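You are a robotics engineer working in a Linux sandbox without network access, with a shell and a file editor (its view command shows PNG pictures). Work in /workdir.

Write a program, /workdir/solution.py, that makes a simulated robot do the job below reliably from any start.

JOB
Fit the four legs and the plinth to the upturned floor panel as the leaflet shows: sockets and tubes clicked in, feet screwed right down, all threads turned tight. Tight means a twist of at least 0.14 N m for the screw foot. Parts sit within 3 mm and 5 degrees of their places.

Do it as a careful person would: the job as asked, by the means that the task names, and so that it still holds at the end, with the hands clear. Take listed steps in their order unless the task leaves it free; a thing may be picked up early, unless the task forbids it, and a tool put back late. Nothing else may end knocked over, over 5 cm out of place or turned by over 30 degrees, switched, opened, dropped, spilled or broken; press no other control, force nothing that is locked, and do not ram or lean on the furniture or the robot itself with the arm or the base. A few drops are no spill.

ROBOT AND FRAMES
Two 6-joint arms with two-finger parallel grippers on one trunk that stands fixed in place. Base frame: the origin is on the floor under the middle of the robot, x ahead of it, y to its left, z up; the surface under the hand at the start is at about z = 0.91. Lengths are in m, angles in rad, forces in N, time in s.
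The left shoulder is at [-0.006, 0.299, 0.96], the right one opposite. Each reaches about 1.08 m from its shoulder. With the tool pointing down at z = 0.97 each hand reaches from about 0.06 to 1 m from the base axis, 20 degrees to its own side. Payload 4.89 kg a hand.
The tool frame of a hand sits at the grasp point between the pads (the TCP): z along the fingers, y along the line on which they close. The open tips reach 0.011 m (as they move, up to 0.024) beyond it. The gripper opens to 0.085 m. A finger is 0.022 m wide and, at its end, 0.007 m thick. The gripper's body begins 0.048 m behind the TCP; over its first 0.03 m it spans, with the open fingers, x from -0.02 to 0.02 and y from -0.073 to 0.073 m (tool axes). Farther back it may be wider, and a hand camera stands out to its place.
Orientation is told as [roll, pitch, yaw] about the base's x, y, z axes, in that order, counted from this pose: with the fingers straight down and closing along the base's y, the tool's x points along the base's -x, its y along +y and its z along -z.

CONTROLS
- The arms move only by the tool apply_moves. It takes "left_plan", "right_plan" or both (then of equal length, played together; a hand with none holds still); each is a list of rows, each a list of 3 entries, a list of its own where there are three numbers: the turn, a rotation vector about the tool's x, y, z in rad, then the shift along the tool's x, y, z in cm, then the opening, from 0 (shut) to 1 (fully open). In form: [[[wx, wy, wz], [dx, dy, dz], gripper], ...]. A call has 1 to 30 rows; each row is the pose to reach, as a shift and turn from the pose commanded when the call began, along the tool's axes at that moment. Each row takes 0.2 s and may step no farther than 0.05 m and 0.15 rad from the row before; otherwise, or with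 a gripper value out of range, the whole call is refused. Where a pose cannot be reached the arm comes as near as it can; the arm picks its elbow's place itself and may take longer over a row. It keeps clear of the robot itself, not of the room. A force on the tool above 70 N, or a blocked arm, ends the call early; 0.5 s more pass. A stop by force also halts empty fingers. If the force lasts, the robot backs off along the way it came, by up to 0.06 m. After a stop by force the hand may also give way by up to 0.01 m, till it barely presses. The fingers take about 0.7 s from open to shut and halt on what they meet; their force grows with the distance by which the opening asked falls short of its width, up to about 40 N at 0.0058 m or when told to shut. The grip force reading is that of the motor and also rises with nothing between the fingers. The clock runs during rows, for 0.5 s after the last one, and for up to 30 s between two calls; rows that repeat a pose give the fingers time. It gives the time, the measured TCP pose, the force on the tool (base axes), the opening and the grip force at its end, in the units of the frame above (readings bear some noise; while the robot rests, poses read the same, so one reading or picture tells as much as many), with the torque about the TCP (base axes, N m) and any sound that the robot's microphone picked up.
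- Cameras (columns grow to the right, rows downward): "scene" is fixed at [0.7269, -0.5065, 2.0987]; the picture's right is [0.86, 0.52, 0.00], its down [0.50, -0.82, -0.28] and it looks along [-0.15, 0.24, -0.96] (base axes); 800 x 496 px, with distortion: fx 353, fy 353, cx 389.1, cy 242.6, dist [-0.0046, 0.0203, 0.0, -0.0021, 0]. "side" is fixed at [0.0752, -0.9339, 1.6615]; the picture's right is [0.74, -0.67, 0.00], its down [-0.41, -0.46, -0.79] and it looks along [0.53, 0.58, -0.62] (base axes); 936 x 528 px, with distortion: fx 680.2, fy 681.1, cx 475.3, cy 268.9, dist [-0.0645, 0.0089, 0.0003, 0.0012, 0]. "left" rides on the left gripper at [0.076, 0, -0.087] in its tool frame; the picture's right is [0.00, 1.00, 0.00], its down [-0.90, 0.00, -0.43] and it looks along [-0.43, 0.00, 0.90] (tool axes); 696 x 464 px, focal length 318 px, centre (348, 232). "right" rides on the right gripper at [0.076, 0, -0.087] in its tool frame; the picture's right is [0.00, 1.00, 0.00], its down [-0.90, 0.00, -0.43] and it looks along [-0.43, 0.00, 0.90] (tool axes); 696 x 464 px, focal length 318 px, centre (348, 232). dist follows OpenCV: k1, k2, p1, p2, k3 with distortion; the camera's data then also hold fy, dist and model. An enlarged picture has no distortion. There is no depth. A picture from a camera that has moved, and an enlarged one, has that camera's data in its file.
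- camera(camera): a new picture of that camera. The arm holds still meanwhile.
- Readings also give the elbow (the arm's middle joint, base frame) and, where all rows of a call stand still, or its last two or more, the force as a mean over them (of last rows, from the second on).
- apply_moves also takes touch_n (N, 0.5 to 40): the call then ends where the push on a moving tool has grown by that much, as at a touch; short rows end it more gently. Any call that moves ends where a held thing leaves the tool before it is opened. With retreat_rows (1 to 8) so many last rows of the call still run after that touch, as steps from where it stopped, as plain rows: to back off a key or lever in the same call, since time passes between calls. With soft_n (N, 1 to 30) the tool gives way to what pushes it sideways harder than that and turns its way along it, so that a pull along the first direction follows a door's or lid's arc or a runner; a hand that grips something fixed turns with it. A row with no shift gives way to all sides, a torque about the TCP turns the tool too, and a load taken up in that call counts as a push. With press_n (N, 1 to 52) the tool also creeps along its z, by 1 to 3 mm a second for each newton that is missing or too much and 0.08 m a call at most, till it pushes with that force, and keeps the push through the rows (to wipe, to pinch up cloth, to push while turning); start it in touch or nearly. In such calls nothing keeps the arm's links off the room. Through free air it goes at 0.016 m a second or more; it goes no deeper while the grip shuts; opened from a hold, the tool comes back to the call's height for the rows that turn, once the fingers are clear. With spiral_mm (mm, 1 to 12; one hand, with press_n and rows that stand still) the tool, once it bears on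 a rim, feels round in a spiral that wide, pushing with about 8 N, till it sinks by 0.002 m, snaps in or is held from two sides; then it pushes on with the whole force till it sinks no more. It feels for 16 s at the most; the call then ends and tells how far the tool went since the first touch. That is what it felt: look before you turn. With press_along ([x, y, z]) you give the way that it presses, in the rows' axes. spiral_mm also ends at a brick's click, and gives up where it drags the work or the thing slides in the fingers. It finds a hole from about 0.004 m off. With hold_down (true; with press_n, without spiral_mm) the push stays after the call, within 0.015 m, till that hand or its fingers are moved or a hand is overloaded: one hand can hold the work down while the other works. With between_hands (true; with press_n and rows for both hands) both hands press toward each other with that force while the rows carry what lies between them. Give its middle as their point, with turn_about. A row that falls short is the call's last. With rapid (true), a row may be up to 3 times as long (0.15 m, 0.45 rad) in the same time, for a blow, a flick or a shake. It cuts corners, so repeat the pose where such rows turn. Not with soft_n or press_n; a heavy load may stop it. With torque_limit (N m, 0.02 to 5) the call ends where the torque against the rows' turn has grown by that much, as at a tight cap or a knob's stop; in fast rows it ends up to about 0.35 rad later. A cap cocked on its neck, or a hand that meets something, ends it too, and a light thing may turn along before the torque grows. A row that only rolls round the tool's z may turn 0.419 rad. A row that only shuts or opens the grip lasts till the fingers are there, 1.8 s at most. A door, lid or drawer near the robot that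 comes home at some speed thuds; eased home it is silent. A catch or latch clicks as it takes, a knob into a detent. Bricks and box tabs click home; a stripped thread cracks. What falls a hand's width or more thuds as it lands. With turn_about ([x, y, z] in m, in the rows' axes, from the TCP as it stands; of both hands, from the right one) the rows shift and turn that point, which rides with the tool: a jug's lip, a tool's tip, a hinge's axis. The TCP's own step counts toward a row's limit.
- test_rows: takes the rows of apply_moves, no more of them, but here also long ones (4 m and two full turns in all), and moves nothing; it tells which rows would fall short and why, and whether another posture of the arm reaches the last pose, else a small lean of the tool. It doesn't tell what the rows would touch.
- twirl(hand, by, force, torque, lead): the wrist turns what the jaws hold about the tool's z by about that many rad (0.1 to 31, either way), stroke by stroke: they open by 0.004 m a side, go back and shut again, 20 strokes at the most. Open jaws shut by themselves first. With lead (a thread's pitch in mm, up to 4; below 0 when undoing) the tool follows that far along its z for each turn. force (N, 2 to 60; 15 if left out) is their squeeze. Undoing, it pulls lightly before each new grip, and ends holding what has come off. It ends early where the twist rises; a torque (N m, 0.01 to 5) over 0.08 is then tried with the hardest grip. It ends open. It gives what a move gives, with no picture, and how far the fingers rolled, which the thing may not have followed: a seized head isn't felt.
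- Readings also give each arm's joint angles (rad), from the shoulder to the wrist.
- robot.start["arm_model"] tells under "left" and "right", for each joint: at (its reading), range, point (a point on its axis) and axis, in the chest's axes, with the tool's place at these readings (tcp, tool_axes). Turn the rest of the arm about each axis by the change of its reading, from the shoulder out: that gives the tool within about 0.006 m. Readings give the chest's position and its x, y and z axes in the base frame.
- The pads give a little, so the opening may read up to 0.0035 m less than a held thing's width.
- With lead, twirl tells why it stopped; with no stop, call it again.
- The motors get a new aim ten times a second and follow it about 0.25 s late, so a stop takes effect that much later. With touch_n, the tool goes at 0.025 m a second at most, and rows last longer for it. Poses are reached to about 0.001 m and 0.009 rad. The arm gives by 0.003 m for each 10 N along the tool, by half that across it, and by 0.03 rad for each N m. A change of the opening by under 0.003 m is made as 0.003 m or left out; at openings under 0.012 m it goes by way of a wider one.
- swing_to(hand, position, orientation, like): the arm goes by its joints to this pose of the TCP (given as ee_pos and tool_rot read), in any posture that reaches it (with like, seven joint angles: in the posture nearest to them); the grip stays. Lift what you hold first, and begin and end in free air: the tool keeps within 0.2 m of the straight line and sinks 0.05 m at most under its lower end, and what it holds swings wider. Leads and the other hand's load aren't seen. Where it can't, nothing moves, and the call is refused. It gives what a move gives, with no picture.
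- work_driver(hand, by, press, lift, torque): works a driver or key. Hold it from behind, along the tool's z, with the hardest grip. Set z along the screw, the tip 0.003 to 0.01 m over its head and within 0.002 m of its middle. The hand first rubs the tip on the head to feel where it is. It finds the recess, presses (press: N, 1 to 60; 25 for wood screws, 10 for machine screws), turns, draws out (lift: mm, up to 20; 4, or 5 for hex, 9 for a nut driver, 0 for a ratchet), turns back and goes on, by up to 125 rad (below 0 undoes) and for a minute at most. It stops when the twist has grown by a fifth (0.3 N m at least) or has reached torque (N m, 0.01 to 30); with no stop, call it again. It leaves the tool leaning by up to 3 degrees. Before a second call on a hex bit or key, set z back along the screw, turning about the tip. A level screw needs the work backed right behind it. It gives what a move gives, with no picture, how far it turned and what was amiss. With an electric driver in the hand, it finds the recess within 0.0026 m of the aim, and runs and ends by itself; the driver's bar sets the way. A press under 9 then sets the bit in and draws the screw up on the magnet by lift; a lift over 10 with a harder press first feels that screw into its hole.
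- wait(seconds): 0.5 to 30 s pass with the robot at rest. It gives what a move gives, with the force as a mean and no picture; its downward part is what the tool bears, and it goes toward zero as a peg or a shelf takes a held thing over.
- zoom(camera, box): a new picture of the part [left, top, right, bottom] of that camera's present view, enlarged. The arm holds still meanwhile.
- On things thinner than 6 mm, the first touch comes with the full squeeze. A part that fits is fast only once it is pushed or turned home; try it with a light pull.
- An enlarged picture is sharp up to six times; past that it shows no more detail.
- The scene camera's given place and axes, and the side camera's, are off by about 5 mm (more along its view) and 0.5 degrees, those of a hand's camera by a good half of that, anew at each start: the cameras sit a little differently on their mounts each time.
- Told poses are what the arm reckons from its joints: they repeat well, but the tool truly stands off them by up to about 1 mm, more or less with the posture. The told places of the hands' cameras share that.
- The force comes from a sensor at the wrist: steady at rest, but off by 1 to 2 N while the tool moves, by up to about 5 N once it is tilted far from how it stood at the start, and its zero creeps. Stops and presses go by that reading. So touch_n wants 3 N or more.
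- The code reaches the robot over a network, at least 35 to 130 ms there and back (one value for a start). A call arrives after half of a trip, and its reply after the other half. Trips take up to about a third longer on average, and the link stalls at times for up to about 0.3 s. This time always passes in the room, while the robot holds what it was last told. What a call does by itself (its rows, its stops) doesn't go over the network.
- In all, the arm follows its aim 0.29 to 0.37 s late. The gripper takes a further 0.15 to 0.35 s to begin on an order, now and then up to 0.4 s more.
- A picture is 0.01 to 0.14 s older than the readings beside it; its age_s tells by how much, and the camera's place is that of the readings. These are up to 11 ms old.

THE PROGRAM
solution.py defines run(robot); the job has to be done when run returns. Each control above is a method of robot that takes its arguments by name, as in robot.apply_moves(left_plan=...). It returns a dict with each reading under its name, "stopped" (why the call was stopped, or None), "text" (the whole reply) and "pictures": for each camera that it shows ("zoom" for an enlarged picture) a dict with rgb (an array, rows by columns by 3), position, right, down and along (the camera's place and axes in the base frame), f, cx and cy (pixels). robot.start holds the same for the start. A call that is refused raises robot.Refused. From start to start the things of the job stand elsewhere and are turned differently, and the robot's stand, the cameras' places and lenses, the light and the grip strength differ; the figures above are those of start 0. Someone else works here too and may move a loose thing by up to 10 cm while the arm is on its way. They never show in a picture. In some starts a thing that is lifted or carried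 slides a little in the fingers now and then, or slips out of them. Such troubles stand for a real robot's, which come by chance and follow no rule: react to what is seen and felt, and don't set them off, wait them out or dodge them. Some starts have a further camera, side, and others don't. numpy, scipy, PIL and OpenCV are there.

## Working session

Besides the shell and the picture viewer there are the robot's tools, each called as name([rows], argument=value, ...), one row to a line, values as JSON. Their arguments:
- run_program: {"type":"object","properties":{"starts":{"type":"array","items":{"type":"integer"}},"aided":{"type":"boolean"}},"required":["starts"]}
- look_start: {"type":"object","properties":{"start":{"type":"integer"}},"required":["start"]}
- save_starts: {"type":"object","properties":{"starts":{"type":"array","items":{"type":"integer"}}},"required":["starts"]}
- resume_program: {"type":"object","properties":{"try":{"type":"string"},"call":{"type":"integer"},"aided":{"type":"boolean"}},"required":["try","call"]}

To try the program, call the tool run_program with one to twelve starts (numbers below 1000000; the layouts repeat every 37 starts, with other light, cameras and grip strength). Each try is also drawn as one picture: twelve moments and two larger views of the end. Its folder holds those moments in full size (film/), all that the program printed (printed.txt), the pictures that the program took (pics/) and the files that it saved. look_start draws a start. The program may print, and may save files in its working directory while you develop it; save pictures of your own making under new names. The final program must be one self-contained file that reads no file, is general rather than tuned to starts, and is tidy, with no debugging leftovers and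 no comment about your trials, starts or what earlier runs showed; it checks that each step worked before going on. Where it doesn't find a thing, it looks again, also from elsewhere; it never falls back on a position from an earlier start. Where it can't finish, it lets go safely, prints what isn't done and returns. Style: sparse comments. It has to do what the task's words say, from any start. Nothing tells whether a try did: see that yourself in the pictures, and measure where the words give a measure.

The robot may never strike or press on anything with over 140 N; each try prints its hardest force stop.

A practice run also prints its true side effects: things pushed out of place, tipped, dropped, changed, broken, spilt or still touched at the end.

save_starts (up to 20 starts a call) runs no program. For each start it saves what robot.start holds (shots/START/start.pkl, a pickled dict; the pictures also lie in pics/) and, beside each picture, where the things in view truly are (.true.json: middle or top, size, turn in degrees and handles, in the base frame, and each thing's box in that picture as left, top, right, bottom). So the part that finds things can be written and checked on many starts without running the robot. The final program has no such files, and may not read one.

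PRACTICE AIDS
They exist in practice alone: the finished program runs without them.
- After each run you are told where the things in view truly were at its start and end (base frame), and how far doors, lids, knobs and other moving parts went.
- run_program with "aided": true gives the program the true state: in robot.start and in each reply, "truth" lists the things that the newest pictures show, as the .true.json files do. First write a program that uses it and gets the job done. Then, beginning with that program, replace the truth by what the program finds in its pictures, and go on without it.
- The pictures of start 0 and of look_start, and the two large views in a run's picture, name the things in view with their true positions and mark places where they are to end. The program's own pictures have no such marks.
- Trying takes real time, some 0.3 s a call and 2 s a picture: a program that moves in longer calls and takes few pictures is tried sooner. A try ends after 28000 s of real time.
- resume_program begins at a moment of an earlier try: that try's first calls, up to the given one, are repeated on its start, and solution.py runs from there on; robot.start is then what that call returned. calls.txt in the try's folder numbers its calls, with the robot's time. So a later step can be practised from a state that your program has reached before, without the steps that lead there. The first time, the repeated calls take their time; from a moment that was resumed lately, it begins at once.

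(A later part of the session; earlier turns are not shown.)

```bash
cd /workdir; cat > dump.py <<'E'
import json,glob,sys,pickle
import numpy as np
def truth(s):
    th={}
    for f in glob.glob(f'shots/{s}/pics/*.true.json'):
        for t in json.load(open(f))['things']:
            th[(t['name'],tuple(t['centre']))]=t
    return [th[k] for k in sorted(th)]
if __name__=='__main__':
  for s in range(37):
    th=truth(s)
    d=pickle.load(open(f'shots/{s}/start.pkl','rb'))
    b=[t for t in th if t['name']=='leg parts board'][0]
    p=[t for t in th if t['name']=='unit floor panel'][0]
    pl=[t for t in th if t['name']=='plinth board'][0]
    print(s,len(th),'side' in d['pictures'],'board',b['centre'][:2],b['yaw'],'pan',p['centre'],p['yaw'],'pl',pl['centre'],pl['yaw'],pl['tilt'],'S',[t['tilt'] for t in th if t['name']=='leg socket'],'T',[t['tilt'] for t in th if t['name']=='leg tube'],'F',[t['tilt'] for t in th if t['name']=='screw foot'], set(tuple(t['size']) for t in th)-{(0.8, 0.335, 0.031),(0.058, 0.058, 0.043),(0.031, 0.031, 0.114),(0.4, 0.083, 0.145),(0.049, 0.049, 0.051),(0.364, 0.301, 0.018)})
E
python3 dump.py
```

```text
0 15 True board [0.583, -0.055] -89.0 pan [0.574, -0.046, 0.928] -90.0 pl [0.852, -0.024, 0.991] -83.0 0 S [47, 0, 26, 0] T [90, 90, 90, 90] F [0, 0, 0, 0] set()
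1 15 True board [0.639, 0.0] -90.0 pan [0.639, 0.0, 0.928] -90.0 pl [0.904, 0.055, 0.991] -94.0 0 S [26, 26, 0, 0] T [90, 90, 90, 90] F [0, 0, 84, 83] set()
2 15 True board [0.739, -0.05] -90.0 pan [0.739, -0.05, 0.928] -90.0 pl [0.967, -0.037, 0.991] -90.0 0 S [28, 28, 0, 26] T [90, 90, 90, 0] F [0, 71, 0, 0] set()
3 15 True board [0.639, 0.0] -90.0 pan [0.642, -0.024, 0.928] -90.0 pl [0.877, 0.099, 0.991] 93.0 0 S [47, 34, 0, 0] T [90, 90, 90, 90] F [0, 0, 3, 0] set()
4 15 True board [0.585, -0.048] -91.0 pan [0.585, -0.048, 0.928] -91.0 pl [0.841, -0.012, 0.991] -93.0 0 S [47, 0, 0, 47] T [0, 90, 90, 90] F [0, 0, 0, 0] set()
5 15 True board [0.642, -0.149] -90.0 pan [0.642, -0.149, 0.928] -90.0 pl [0.898, -0.151, 0.991] -92.0 0 S [0, 0, 0, 26] T [90, 90, 90, 90] F [0, 0, 0, 0] set()
6 15 True board [0.639, 0.0] -90.0 pan [0.639, 0.0, 0.928] -90.0 pl [0.933, 0.015, 0.991] 86.0 0 S [0, 26, 0, 26] T [90, 0, 98, 90] F [3, 0, 0, 71] set()
7 15 True board [0.589, -0.1] -90.0 pan [0.589, -0.1, 0.928] -90.0 pl [0.866, 0.079, 0.991] 78.0 0 S [47, 26, 0, 0] T [0, 90, 90, 90] F [0, 2, 0, 71] set()
8 15 True board [0.639, 0.0] -90.0 pan [0.639, 0.0, 0.928] -90.0 pl [0.987, 0.027, 0.982] 89.0 0 S [0, 46, 35, 0] T [90, 90, 90, 90] F [0, 2, 71, 71] set()
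9 15 True board [0.639, -0.1] -90.0 pan [0.639, -0.1, 0.928] -90.0 pl [0.889, -0.06, 0.991] -88.0 0 S [0, 0, 0, 0] T [90, 0, 81, 90] F [0, 0, 0, 0] set()
10 15 True board [0.689, 0.0] -90.0 pan [0.689, 0.0, 0.928] -90.0 pl [0.921, 0.007, 0.991] 87.0 0 S [0, 0, 0, 26] T [90, 90, 90, 90] F [0, 0, 0, 71] set()
11 15 True board [0.794, -0.053] -90.0 pan [0.794, -0.053, 0.928] -90.0 pl [1.02, -0.05, 0.991] -90.0 0 S [0, 0, 25, 26] T [90, 90, 90, 90] F [0, 0, 0, 180] set()
12 15 True board [0.589, -0.1] -90.0 pan [0.589, -0.1, 0.928] -90.0 pl [0.835, -0.077, 0.991] -88.0 0 S [46, 0, 26, 26] T [90, 90, 90, 90] F [70, 0, 71, 0] set()Traceback (most recent call last):
  File "/workdir/dump.py", line 13, in <module>
    b=[t for t in th if t['name']=='leg parts board'][0]
      ~~~~~~~~~~~~~~~~~~~~~~~~~~~~~~~~~~~~~~~~~~~~~~~^^^
IndexError: list index out of range
```

```bash
cd /workdir; python3 -c "
import cv2,numpy as np
ims=[cv2.imread(f'shots/{s}/pics/000_scene.png') for s in range(1,7)]
print([i.shape for i in ims])
ims=[cv2.resize(i,(800,496)) for i in ims]
cv2.imwrite('pics/m.png',np.vstack([np.hstack(ims[i:i+2]) for i in (0,2,4)]))
ims=[cv2.imread(f'shots/{s}/pics/000_side.png') for s in range(1,7)]
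print([i.shape for i in ims])
ims=[cv2.resize(i,(936,528)) for i in ims]
cv2.imwrite('pics/m2.png',np.vstack([np.hstack(ims[i:i+2]) for i in (0,2,4)]))
"
```

```text
[(496, 800, 3), (496, 800, 3), (496, 800, 3), (496, 800, 3), (496, 800, 3), (496, 800, 3)]
[(528, 936, 3), (528, 936, 3), (528, 936, 3), (528, 936, 3), (528, 936, 3), (528, 936, 3)]
```

View /workdir/pics/m.png

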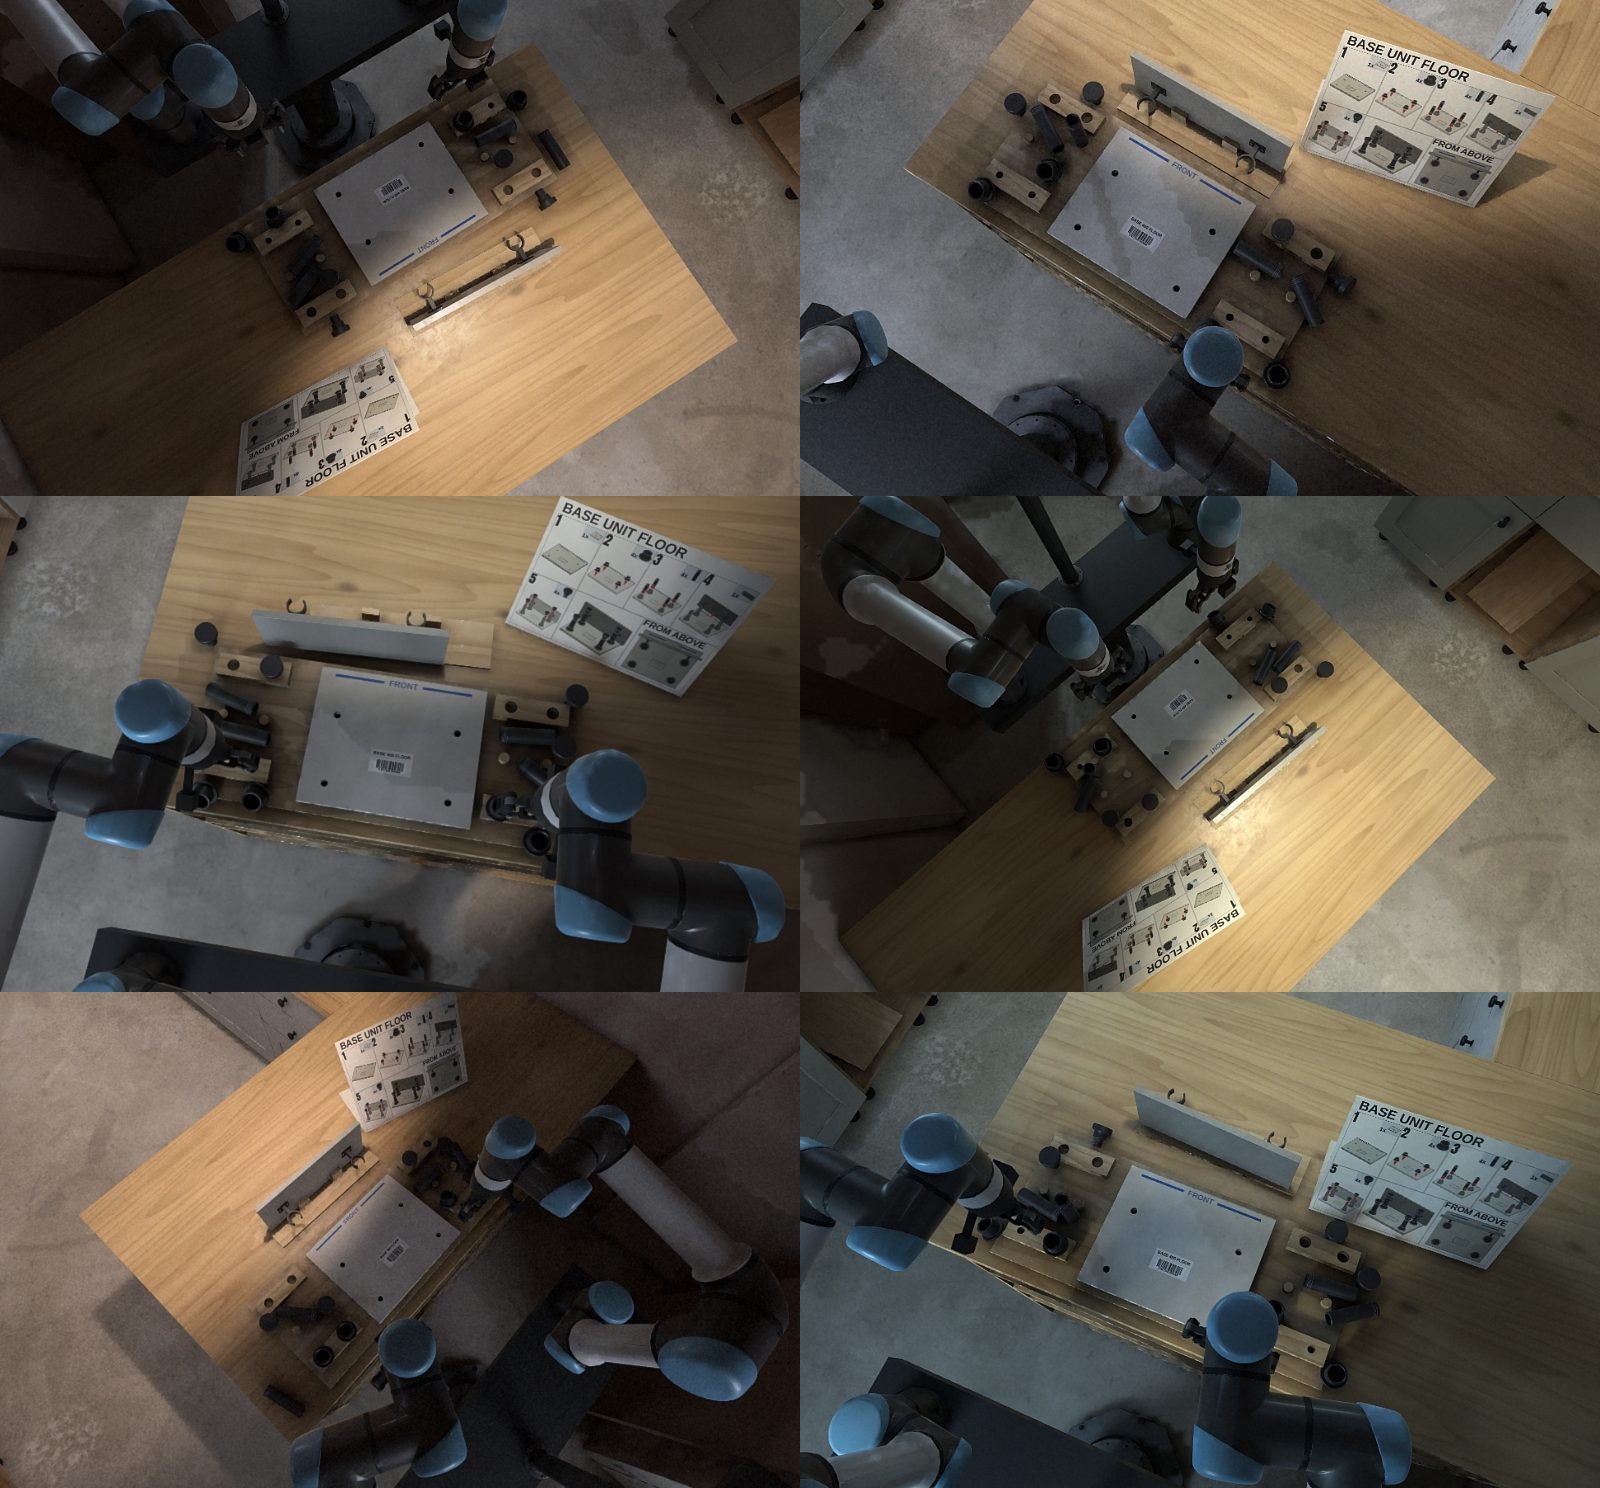

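View /workdir/pics/m2.png

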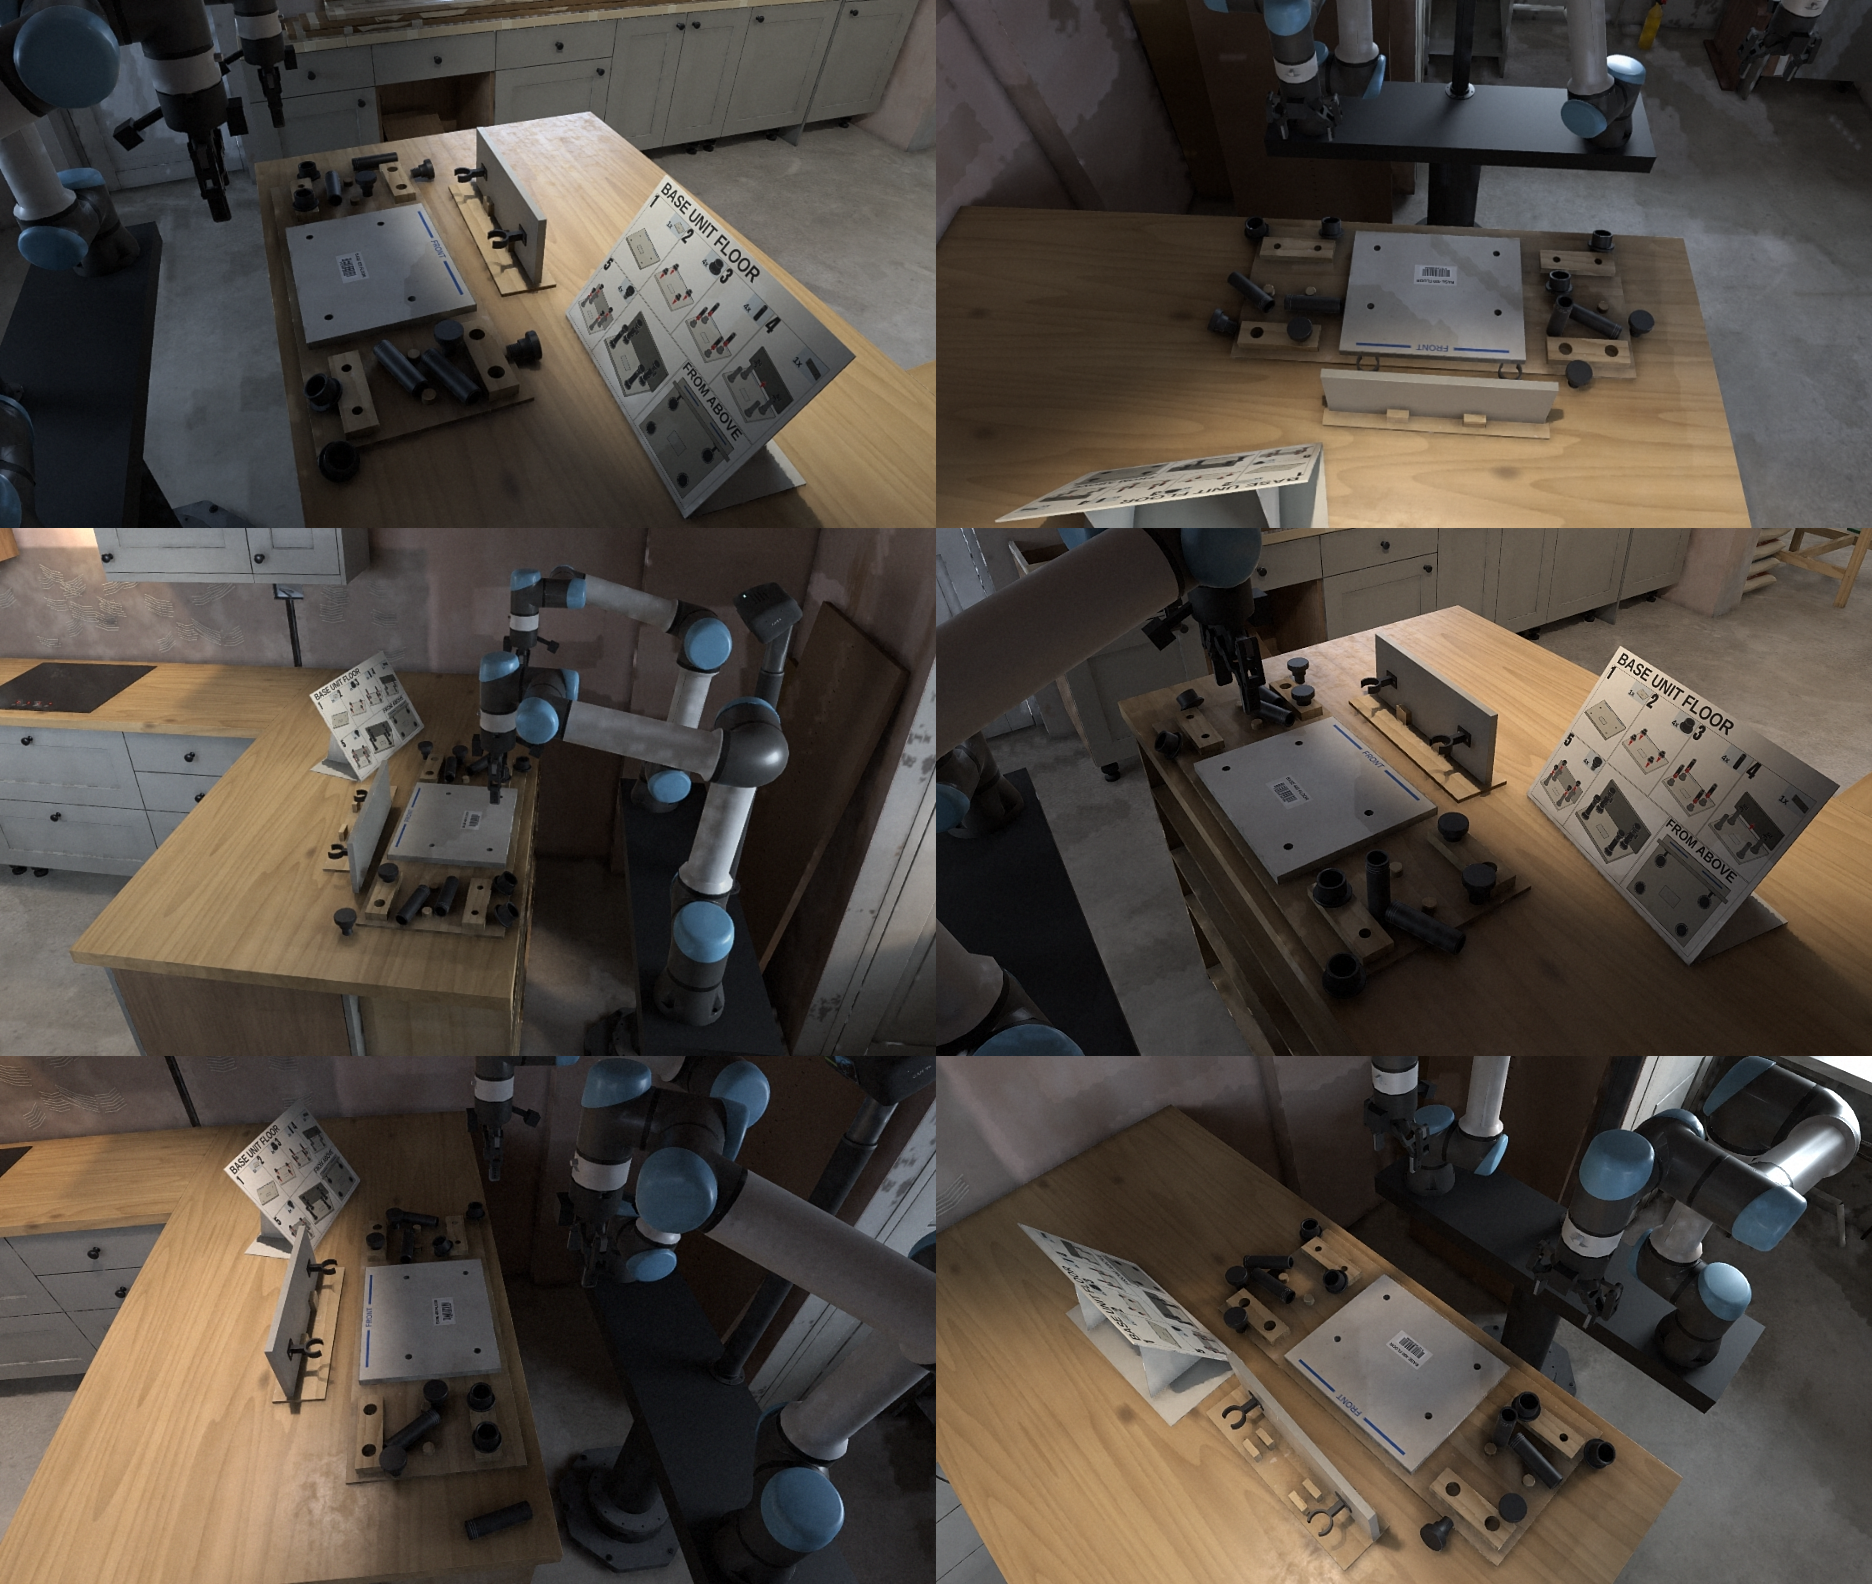

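```bash
cd /workdir; cat > dump.py <<'E'
import json,glob,sys,pickle
import numpy as np
def truth(s):
    th={}
    for f in glob.glob(f'shots/{s}/pics/*.true.json'):
        for t in json.load(open(f))['things']:
            th[(t['name'],tuple(t['centre']))]=t
    return [th[k] for k in sorted(th)]
if __name__=='__main__':
  for s in range(37):
    th=truth(s)
    d=pickle.load(open(f'shots/{s}/start.pkl','rb'))
    g=lambda n:[(t['centre'],t['yaw'],t['tilt']) for t in th if t['name']==n]
    print(s,len(th),'side' in d['pictures'],'board',g('leg parts board'),'pan',g('unit floor panel'),'pl',g('plinth board'),'S',[t['tilt'] for t in th if t['name']=='leg socket'],'T',[t['tilt'] for t in th if t['name']=='leg tube'],'F',[t['tilt'] for t in th if t['name']=='screw foot'], set((t['name'],tuple(t['size'])) for t in th if tuple(t['size']) not in {(0.8, 0.335, 0.031),(0.058, 0.058, 0.043),(0.031, 0.031, 0.114),(0.4, 0.083, 0.145),(0.049, 0.049, 0.051),(0.364, 0.301, 0.018)}))
E
python3 dump.py | sed 's/\[(\[/(/g; s/\], /, /g; s/)\]/)/g'
```

```text
0 15 True board (0.583, -0.055, 0.925, -89.0, 0) pan (0.574, -0.046, 0.928, -90.0, 0) pl (0.852, -0.024, 0.991, -83.0, 0) S [47, 0, 26, 0] T [90, 90, 90, 90] F [0, 0, 0, 0] set()
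1 15 True board (0.639, 0.0, 0.925, -90.0, 0) pan (0.639, 0.0, 0.928, -90.0, 0) pl (0.904, 0.055, 0.991, -94.0, 0) S [26, 26, 0, 0] T [90, 90, 90, 90] F [0, 0, 84, 83] set()
2 15 True board (0.739, -0.05, 0.925, -90.0, 0) pan (0.739, -0.05, 0.928, -90.0, 0) pl (0.967, -0.037, 0.991, -90.0, 0) S [28, 28, 0, 26] T [90, 90, 90, 0] F [0, 71, 0, 0] set()
3 15 True board (0.639, 0.0, 0.925, -90.0, 0) pan (0.642, -0.024, 0.928, -90.0, 0) pl (0.877, 0.099, 0.991, 93.0, 0) S [47, 34, 0, 0] T [90, 90, 90, 90] F [0, 0, 3, 0] set()
4 15 True board (0.585, -0.048, 0.925, -91.0, 0) pan (0.585, -0.048, 0.928, -91.0, 0) pl (0.841, -0.012, 0.991, -93.0, 0) S [47, 0, 0, 47] T [0, 90, 90, 90] F [0, 0, 0, 0] set()
5 15 True board (0.642, -0.149, 0.925, -90.0, 0) pan (0.642, -0.149, 0.928, -90.0, 0) pl (0.898, -0.151, 0.991, -92.0, 0) S [0, 0, 0, 26] T [90, 90, 90, 90] F [0, 0, 0, 0] set()
6 15 True board (0.639, 0.0, 0.925, -90.0, 0) pan (0.639, 0.0, 0.928, -90.0, 0) pl (0.933, 0.015, 0.991, 86.0, 0) S [0, 26, 0, 26] T [90, 0, 98, 90] F [3, 0, 0, 71] set()
7 15 True board (0.589, -0.1, 0.925, -90.0, 0) pan (0.589, -0.1, 0.928, -90.0, 0) pl (0.866, 0.079, 0.991, 78.0, 0) S [47, 26, 0, 0] T [0, 90, 90, 90] F [0, 2, 0, 71] set()
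8 15 True board (0.639, 0.0, 0.925, -90.0, 0) pan (0.639, 0.0, 0.928, -90.0, 0) pl (0.987, 0.027, 0.982, 89.0, 0) S [0, 46, 35, 0] T [90, 90, 90, 90] F [0, 2, 71, 71] set()
9 15 True board (0.639, -0.1, 0.925, -90.0, 0) pan (0.639, -0.1, 0.928, -90.0, 0) pl (0.889, -0.06, 0.991, -88.0, 0) S [0, 0, 0, 0] T [90, 0, 81, 90] F [0, 0, 0, 0] set()
10 15 True board (0.689, 0.0, 0.925, -90.0, 0) pan (0.689, 0.0, 0.928, -90.0, 0) pl (0.921, 0.007, 0.991, 87.0, 0) S [0, 0, 0, 26] T [90, 90, 90, 90] F [0, 0, 0, 71] set()
11 15 True board (0.794, -0.053, 0.925, -90.0, 0) pan (0.794, -0.053, 0.928, -90.0, 0) pl (1.02, -0.05, 0.991, -90.0, 0) S [0, 0, 25, 26] T [90, 90, 90, 90] F [0, 0, 0, 180] set()
12 15 True board (0.589, -0.1, 0.925, -90.0, 0) pan (0.589, -0.1, 0.928, -90.0, 0) pl (0.835, -0.077, 0.991, -88.0, 0) S [46, 0, 26, 26] T [90, 90, 90, 90] F [70, 0, 71, 0] set()
13 14 True board [] pan (0.691, -0.039, 0.928, -90.0, 0) pl (0.945, -0.008, 0.991, -93.0, 0) S [46, 29, 0, 26] T [90, 90, 90, 90] F [71, 0, 71, 0] set()
14 16 True board (0.639, -0.05, 0.925, -90.0, 0) pan (0.639, -0.05, 0.928, -90.0, 0) pl (0.892, 0.061, 0.991, -84.0, 0) S [0, 0, 26, 26] T [90, 0, 90, 90] F [0, 0, 0, 2] {('leg leaflet', (0.42, 0.193, 0.265))}
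15 14 True board [] pan (0.733, -0.062, 0.928, -89.0, 0) pl (0.985, 0.001, 0.991, -88.0, 0) S [27, 26, 0, 0] T [90, 90, 90, 90] F [0, 0, 0, 0] set()
16 15 True board (0.639, -0.1, 0.925, -90.0, 0) pan (0.639, -0.1, 0.928, -90.0, 0) pl (0.919, -0.097, 0.992, -93.0, 0) S [47, 0, 0, 25] T [90, 90, 84, 90] F [0, 0, 0, 0] set()
17 15 True board (0.734, -0.066, 0.925, -90.0, 0) pan (0.734, -0.066, 0.928, -90.0, 0) pl (1.002, 0.044, 0.991, -99.0, 0) S [0, 46, 47, 0] T [90, 0, 0, 90] F [2, 3, 0, 81] set()
18 15 True board (0.58, -0.037, 0.925, -90.0, 0) pan (0.58, -0.037, 0.928, -90.0, 0) pl (0.859, 0.014, 0.991, -80.0, 0) S [28, 25, 0, 0] T [90, 90, 90, 90] F [0, 0, 71, 71] set()
19 15 True board (0.639, -0.1, 0.925, -90.0, 0) pan (0.639, -0.1, 0.928, -90.0, 0) pl (0.896, -0.073, 0.991, -88.0, 0) S [0, 10, 0, 26] T [90, 85, 90, 90] F [0, 3, 70, 71] set()
20 15 True board (0.73, -0.148, 0.925, -90.0, 0) pan (0.73, -0.148, 0.928, -90.0, 0) pl (1.005, -0.099, 0.991, -101.0, 0) S [0, 26, 26, 26] T [90, 90, 90, 90] F [0, 0, 0, 71] set()
21 15 True board (0.686, -0.04, 0.925, -89.0, 0) pan (0.686, -0.04, 0.928, -89.0, 0) pl (0.92, -0.014, 0.991, -91.0, 0) S [0, 0, 26, 0] T [90, 81, 90, 0] F [0, 0, 0, 0] set()
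22 15 True board (0.639, -0.05, 0.925, -90.0, 0) pan (0.639, -0.05, 0.928, -90.0, 0) pl (0.917, -0.007, 0.991, -99.0, 0) S [0, 34, 47, 0] T [90, 97, 0, 90] F [0, 3, 85, 85] set()
23 15 True board (0.739, -0.15, 0.925, -90.0, 0) pan (0.739, -0.15, 0.928, -90.0, 0) pl (1.003, -0.153, 0.991, -91.0, 0) S [0, 26, 47, 0] T [90, 90, 84, 90] F [0, 2, 180, 70] set()
24 15 True board (0.639, 0.05, 0.925, -90.0, 0) pan (0.639, 0.05, 0.928, -90.0, 0) pl (0.92, 0.059, 0.991, -104.0, 0) S [0, 47, 0, 25] T [90, 90, 90, 90] F [71, 0, 0, 0] set()
25 15 True board (0.677, -0.008, 0.925, -90.0, 0) pan (0.677, -0.008, 0.928, -90.0, 0) pl (0.922, 0.157, 0.991, 85.0, 0) S [0, 105, 25, 26] T [0, 90, 82, 90] F [0, 0, 0, 71] set()
26 15 True board (0.789, -0.05, 0.925, -90.0, 0) pan (0.789, -0.05, 0.928, -90.0, 0) pl (1.02, -0.05, 0.991, -90.0, 0) S [0, 26, 0, 26] T [90, 90, 90, 90] F [0, 84, 83, 71] set()
27 15 True board (0.582, -0.047, 0.925, -91.0, 0) pan (0.582, -0.047, 0.928, -91.0, 0) pl (0.869, -0.035, 0.991, -83.0, 0) S [47, 0, 26, 0] T [90, 90, 0, 90] F [0, 2, 0, 71] set()
28 14 True board [] pan (0.789, -0.15, 0.928, -90.0, 0) pl (1.047, -0.129, 0.991, 86.0, 0) S [0, 47, 26, 26] T [90, 90, 90, 90] F [85, 0, 71, 71] set()
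29 15 True board (0.639, 0.0, 0.925, -90.0, 0) pan (0.63, 0.014, 0.928, 179.0, 0) pl (0.893, 0.068, 0.991, -95.0, 0) S [0, 0, 0, 0] T [0, 82, 90, 90] F [0, 2, 71, 0] set()
30 15 True board (0.683, -0.11, 0.925, -91.0, 0) pan (0.683, -0.11, 0.928, -91.0, 0) pl (1.088, -0.121, 0.947, 84.0, 42) S [26, 25, 0, 47] T [90, 90, 90, 90] F [0, 0, 70, 70] set()
31 15 True board (0.637, 0.045, 0.925, -91.0, 0) pan (0.637, 0.045, 0.928, -91.0, 0) pl (0.893, 0.059, 0.991, -86.0, 0) S [0, 26, 0, 26] T [90, 90, 0, 90] F [0, 0, 0, 71] set()
32 15 True board (0.58, -0.046, 0.925, -91.0, 0) pan (0.58, -0.046, 0.928, -91.0, 0) pl (0.866, -0.037, 0.991, -88.0, 0) S [46, 25, 47, 26] T [90, 90, 90, 90] F [0, 71, 0, 180] set()
33 15 True board (0.677, -0.056, 0.925, -90.0, 0) pan (0.677, -0.056, 0.928, -90.0, 0) pl (0.944, -0.024, 0.991, -86.0, 0) S [0, 0, 0, 26] T [90, 0, 90, 90] F [0, 0, 0, 0] set()
34 15 True board (0.739, -0.05, 0.925, -90.0, 0) pan (0.739, -0.05, 0.928, -90.0, 0) pl (1.015, -0.035, 0.991, -90.0, 0) S [26, 46, 0, 0] T [0, 90, 90, 90] F [0, 0, 71, 71] set()
35 15 True board (0.689, -0.1, 0.925, -90.0, 0) pan (0.689, -0.1, 0.928, -90.0, 0) pl (0.947, -0.041, 0.991, -91.0, 0) S [0, 0, 26, 0] T [82, 0, 90, 90] F [71, 0, 71, 70] set()
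36 15 True board (0.635, -0.054, 0.925, -91.0, 0) pan (0.635, -0.054, 0.928, -91.0, 0) pl (0.874, 0.015, 0.991, -90.0, 0) S [26, 33, 26, 0] T [90, 90, 90, 90] F [0, 0, 3, 71] set()
```

```bash
mkdir -p /workdir/dev; cd /workdir; cat > dev/lib0.py <<'E'
import numpy as np, pickle, os, cv2
from scipy.spatial.transform import Rotation as Rot
R0=np.diag([-1.,1,-1])
def rot_of(rpy): return Rot.from_euler('xyz',rpy).as_matrix()@R0
def rpy_of(R): return Rot.from_matrix(R@R0.T).as_euler('xyz')
class Bot:
    def __init__(s,robot):
        s.r=robot; s.last=robot.start; s.g={'left':1.,'right':1.}
    def pose(s,h): return np.array(s.last[h+'_ee_pos']),rot_of(s.last[h+'_tool_rot'])
    def rows(s,h,p,R,g=None,step=0.045,ang=0.14,hold=0):
        p0,Ra=s.pose(h)
        if R is None: R=Ra
        d=Ra.T@(np.array(p)-p0); w=Rot.from_matrix(Ra.T@R).as_rotvec()
        n=max(1,int(np.ceil(max(np.linalg.norm(d)/step,np.linalg.norm(w)/ang))))
        if g is not None: s.g[h]=g
        rows=[[list(map(float,w*i/n)),list(map(float,d*100*i/n)),s.g[h]] for i in range(1,n+1)]
        return rows+[rows[-1]]*hold
    def move(s,h,p,R=None,g=None,step=0.045,ang=0.14,hold=0,**k):
        while True:
            rows=s.rows(h,p,R,g,step,ang,hold)
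            s.last=s.r.apply_moves(**{h+'_plan':rows[:30]},**k)
            if len(rows)<=30 or s.last['stopped']: return s.last
    def show(s,tag,h):
        l=s.last; print(tag,'t',l['t'],l[h+'_ee_pos'],l[h+'_tool_rot'],'F',l[h+'_wrist_force'],'T',l[h+'_wrist_torque'],'gap',l[h+'_finger_gap'],l[h+'_grasp_force'],'stop',l['stopped'],flush=True)
def save(name,o): pickle.dump(o,open(name+'.pkl','wb'))
E
cat > dev/e1.py <<'E'
def run(robot):
    print(os.getcwd(), os.listdir('.'), os.path.exists('/workdir/dev'))
    b=Bot(robot)
    print(robot.start.get('truth')[:2])
    print([a for a in dir(robot) if not a.startswith('__')])
    r=b.move('left',[0.45,0.4,1.2],rot_of([0,0,0]))
    print(r['text'],r.keys(),r['pictures'].keys())
    r=b.move('right',[0.5,-0.36,1.1],rot_of([0,0.44,0]))
    print(r['text'],r.keys(),r['pictures'].keys())
    r=robot.camera(camera='right'); print(r['text'],r.keys(),r['pictures'].keys())
    r=robot.zoom(camera='right',box=[174,50,522,282]); print(r['text'],r.keys(),{k:(v if k!='rgb' else v.shape) for k,v in r['pictures']['zoom'].items()})
    r=b.move('right',[0.6,-0.36,1.05],rot_of([0,0,0]))
    r=robot.camera(camera='right')
    r=robot.zoom(camera='right',box=[174,50,522,282])
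    r=b.move('right',[0.85,-0.55,1.2],rot_of([0,0,0]))
    r=b.move('right',[0.72,-0.38,1.1],rot_of([0,-0.9,-0.6]))
    r=robot.camera(camera='right')
E
cat dev/lib0.py dev/e1.py > solution.py
```

```text
(no output)
```

run_program(starts=[0], aided=true)

```text
start 0: the program ran to its end; ended at 11 s after 10 calls; force stops 0; side effects: none; picture: runs/003_start0/film.png
truly, at the start (base frame, m): unit floor panel middle [0.574, -0.046, 0.928], turned -90.0 degrees; plinth board middle [0.852, -0.024, 0.991], turned -83.0 degrees; leg socket middle [0.483, 0.204, 0.947], turned -89.0 degrees; leg socket middle [0.422, 0.283, 0.94], turned -174.0 degrees; leg socket middle [0.42, -0.301, 0.938], turned -134.0 degrees; leg socket middle [0.442, -0.398, 0.941], turned -26.0 degrees; leg tube middle [0.569, 0.225, 0.935], turned 151.0 degrees; leg tube middle [0.639, 0.259, 0.935], turned 155.0 degrees; leg tube middle [0.572, -0.301, 0.935], turned -167.0 degrees; leg tube middle [0.555, -0.418, 0.935], turned -170.0 degrees; screw foot middle [0.513, 0.356, 0.935], turned -39.0 degrees; screw foot middle [0.743, 0.335, 0.944], turned 172.0 degrees; screw foot middle [0.656, -0.305, 0.944], turned 72.0 degrees; screw foot middle [0.66, -0.431, 0.944], turned 165.0 degrees; leg parts board middle [0.583, -0.055, 0.925], turned -89.0 degrees
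truly, at the end (base frame, m): unit floor panel middle [0.574, -0.046, 0.928], turned -90.0 degrees; plinth board middle [0.852, -0.024, 0.991], turned -83.0 degrees; leg socket middle [0.483, 0.204, 0.947], turned -89.0 degrees; leg socket middle [0.422, 0.283, 0.94], turned -174.0 degrees; leg socket middle [0.42, -0.301, 0.938], turned -134.0 degrees; leg socket middle [0.442, -0.398, 0.941], turned -26.0 degrees; leg tube middle [0.569, 0.225, 0.935], turned 151.0 degrees; leg tube middle [0.639, 0.259, 0.935], turned 155.0 degrees; leg tube middle [0.572, -0.301, 0.935], turned -167.0 degrees; leg tube middle [0.555, -0.418, 0.935], turned -170.0 degrees; screw foot middle [0.513, 0.356, 0.935], turned -39.0 degrees; screw foot middle [0.743, 0.335, 0.944], turned 172.0 degrees; screw foot middle [0.656, -0.305, 0.944], turned 72.0 degrees; screw foot middle [0.66, -0.431, 0.944], turned 165.0 degrees; leg leaflet middle [0.903, -0.526, 1.043], turned -81.0 degrees; leg parts board middle [0.583, -0.055, 0.925], turned -89.0 degrees
gap: 0.0851
right_grasp_force: 0.1
right_joint angles: [0.15, -0.012, 0.0, 1.454, 1.44, 1.571, 0.148]
right_elbow: [0.0541, -0.4141, 1.3852]
left joints allow a turn about the tool's z of: [2.618, -3.316]
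chest position: [0.0001, 0.0001, 0.9601]
chest axes: [[1.0, 0.0, -0.0001], [0.0, 1.0, 0.0], [0.0001, 0.0, 1.0]] dict_keys(['stopped', 'text', 't', 'left_ee_pos', 'left_tool_rot', 'left_wrist_force', 'left_wrist_torque', 'left_finger_gap', 'left_grasp_force', 'left_joint angles', 'left_elbow', 'right_ee_pos', 'right_tool_rot', 'right_wrist_force', 'right_wrist_torque', 'right_finger_gap', 'right_grasp_force', 'right_joint angles', 'right_elbow', "left joints allow a turn about the tool's z of", 'chest position', 'chest axes', 'truth', 'pictures']) dict_keys([])
t: 3.9
left_ee_pos: [0.4498, 0.4003, 1.2001]
left_tool_rot: [0.0, -0.002, 0.0]
left_wrist_force: [-0.2, -0.1, 0.0]
left_wrist_torque: [0.0, -0.01, -0.01]
left_finger_gap: 0.0851
left_grasp_force: 0.1
left_joint angles: [-0.3, -0.283, 0.0, 1.663, 1.382, 1.571, -0.3]
left_elbow: [-0.051, 0.3781, 1.368]
right_ee_pos: [0.4996, -0.3604, 1.1004]
right_tool_rot: [0.005, 0.438, -0.002]
right_wrist_force: [1.5, -0.6, 0.6]
right_wrist_torque: [0.11, 0.2, -0.06]
right_finger_gap: 0.0851
right_grasp_force: 0.1
right_joint angles: [-0.141, 0.11, 0.0, 1.515, 1.189, 1.625, -0.127]
right_elbow: [0.107, -0.4199, 1.3819]
right joints allow a turn about the tool's z of: [3.142, -2.793]
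chest position: [0.0001, 0.0001, 0.9601]
chest axes: [[1.0, 0.0, 0.0], [0.0, 1.0, 0.0], [0.0, 0.0, 1.0]] dict_keys(['stopped', 'text', 't', 'left_ee_pos', 'left_tool_rot', 'left_wrist_force', 'left_wrist_torque', 'left_finger_gap', 'left_grasp_force', 'left_joint angles', 'left_elbow', 'right_ee_pos', 'right_tool_rot', 'right_wrist_force', 'right_wrist_torque', 'right_finger_gap', 'right_grasp_force', 'right_joint angles', 'right_elbow', "right joints allow a turn about the tool's z of", 'chest position', 'chest axes', 'truth', 'pictures']) dict_keys([])
taken dict_keys(['stopped', 'text', 'taken', 'truth', 'pictures']) dict_keys(['right'])
2.00 times; it has an f, cx and cy of its own dict_keys(['stopped', 'text', '2.00 times; it has an f, cx and cy of its own', 'truth', 'pictures']) {'position': array([ 0.4668, -0.3605,  1.2112]), 'right': array([0.0024, 1.    , 0.0037]), 'down': array([ 1.    , -0.0024,  0.0053]), 'along': array([ 0.0053,  0.0037, -1.    ]), 'f': 636.9, 'cx': 348.0, 'cy': 364.0, 'age_s': 0.088, 'rgb': (464, 696, 3)}
```

```bash
cd /workdir; ls -R runs/003_start0; head -c 2500 runs/003_start0/printed.txt; cat runs/003_start0/calls.txt
```

```text
runs/003_start0:
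calls.txt
film
film.png
pics
printed.txt
solution.py

runs/003_start0/film:
00_0s.png
01_0s.png
02_6s.png
03_6s.png
04_6s.png
05_6s.png
06_11s.png
07_11s.png
08_11s.png
09_11s.png
10_11s.png
11_11s.png

runs/003_start0/pics:
000_left.json
000_left.png
000_right.json
000_right.png
000_scene.json
000_scene.png
000_side.json
000_side.png
003_right.json
003_right.png
004_zoom.json
004_zoom.png
007_right.json
007_right.png
008_zoom.json
008_zoom.png
012_right.json
012_right.png
/workdir/runs/003_start0 ['.link', 'solution.py', 'printed.txt', 'pics'] True
[{'name': 'unit floor panel', 'centre': [0.574, -0.046, 0.928], 'size': [0.364, 0.301, 0.018], 'yaw': -90.0, 'tilt': 0, 'foot_top_z': [0.919, 0.937]}, {'name': 'plinth board', 'centre': [0.852, -0.024, 0.991], 'size': [0.4, 0.083, 0.145], 'yaw': -83.0, 'tilt': 0, 'foot_top_z': [0.919, 1.064]}]
['Refused', '_answer', '_n', 'start']
t: 2.4
left_ee_pos: [0.4497, 0.4003, 1.2001]
left_tool_rot: [-0.003, 0.0, 0.0]
left_wrist_force: [0.0, -0.2, 0.1]
left_wrist_torque: [0.02, -0.01, 0.0]
left_finger_gap: 0.0851
left_grasp_force: 0.0
left_joint angles: [-0.302, -0.283, 0.0, 1.663, 1.381, 1.567, -0.302]
left_elbow: [-0.051, 0.3781, 1.368]
right_ee_pos: [0.5176, -0.2155, 1.1931]
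right_tool_rot: [-0.002, 0.002, 0.002]
right_wrist_force: [0.0, -0.4, -0.4]
right_wrist_torque: [0.07, 0.0, 0.0]
right_finger_gap: 0.0851
right_grasp_force: 0.1
right_joint angles: [0.15, -0.012, 0.0, 1.454, 1.44, 1.571, 0.148]
right_elbow: [0.0541, -0.4141, 1.3852]
left joints allow a turn about the tool's z of: [2.618, -3.316]
chest position: [0.0001, 0.0001, 0.9601]
chest axes: [[1.0, 0.0, -0.0001], [0.0, 1.0, 0.0], [0.0001, 0.0, 1.0]] dict_keys(['stopped', 'text', 't', 'left_ee_pos', 'left_tool_rot', 'left_wrist_force', 'left_wrist_torque', 'left_finger_gap', 'left_grasp_force', 'left_joint angles', 'left_elbow', 'right_ee_pos', 'right_tool_rot', 'right_wrist_force', 'right_wrist_torque', 'right_finger_gap', 'right_grasp_force', 'right_joint angles', 'right_elbow', "left joints allow a turn about the tool's z of", 'chest position', 'chest axes', 'truth', 'pictures']) dict_keys([])
t: 3.9
left_ee_pos: [0.4498, 0.4003, 1.2001]
left_tool_rot: [0.0, -0.002, 0.0]
left_wrist_force: [-0.2, -0.1, 0.0]
left_wrist_torque: [0.0, -0.01, -0.01]
left_finger_gap: 0.0851
left_grasp_force: 0.1
left_joint angles: [-0.3, -0.283, 0.0, 1.663, 1.382, 1.571, -0.3]
left_elbow: [-0.051, 0.3781, 1.368]
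right_ee_pos: [0.4996, -0.3604, 1.1004]
right_tool_rot: [0.005, 0.438, -0.002]
right_wrist_force: [1.5, -0.6, 0.6]
right_wrist_torque: [0.11, 0.2, -0.06]
right_finger_gap: 0.0851
right_grasp_force: 0.1
right_joint angles: [-0.141, 0.11, 0.0, 1.515, 1.189, 1.625, -0.127]
right_elbow: [0.107, -0.4199, 1.3819]
right joints allow a turn about the tool's z of: [3.142, -2.793]
chest position: [0.0001, 0.0001, 0.9601]
chest axes: [[1.0, 0.0, 0.0], [0.0, 1.0, 0.0], [0.0, 0.0, 1.0]] dict_keys(['stopped', 'text', 't', 'left_ee_pos', 'left_tool_rot',1 2.4 s apply_moves
2 3.9 s apply_moves
3 4.0 s camera
4 4.1 s zoom
5 5.6 s apply_moves
6 5.7 s camera
7 5.8 s zoom
8 8.3 s apply_moves
9 11.0 s apply_moves
10 11.1 s camera
```

```bash
cd /workdir; python3 -c "
import cv2,numpy as np
ims=[cv2.imread(f'runs/003_start0/pics/{n}.png') for n in ['003_right','004_zoom','007_right','008_zoom','012_right','000_left']]
cv2.imwrite('pics/m.png',np.vstack([np.hstack(ims[i:i+2]) for i in (0,2,4)]))
"
```

```text
(no output)
```

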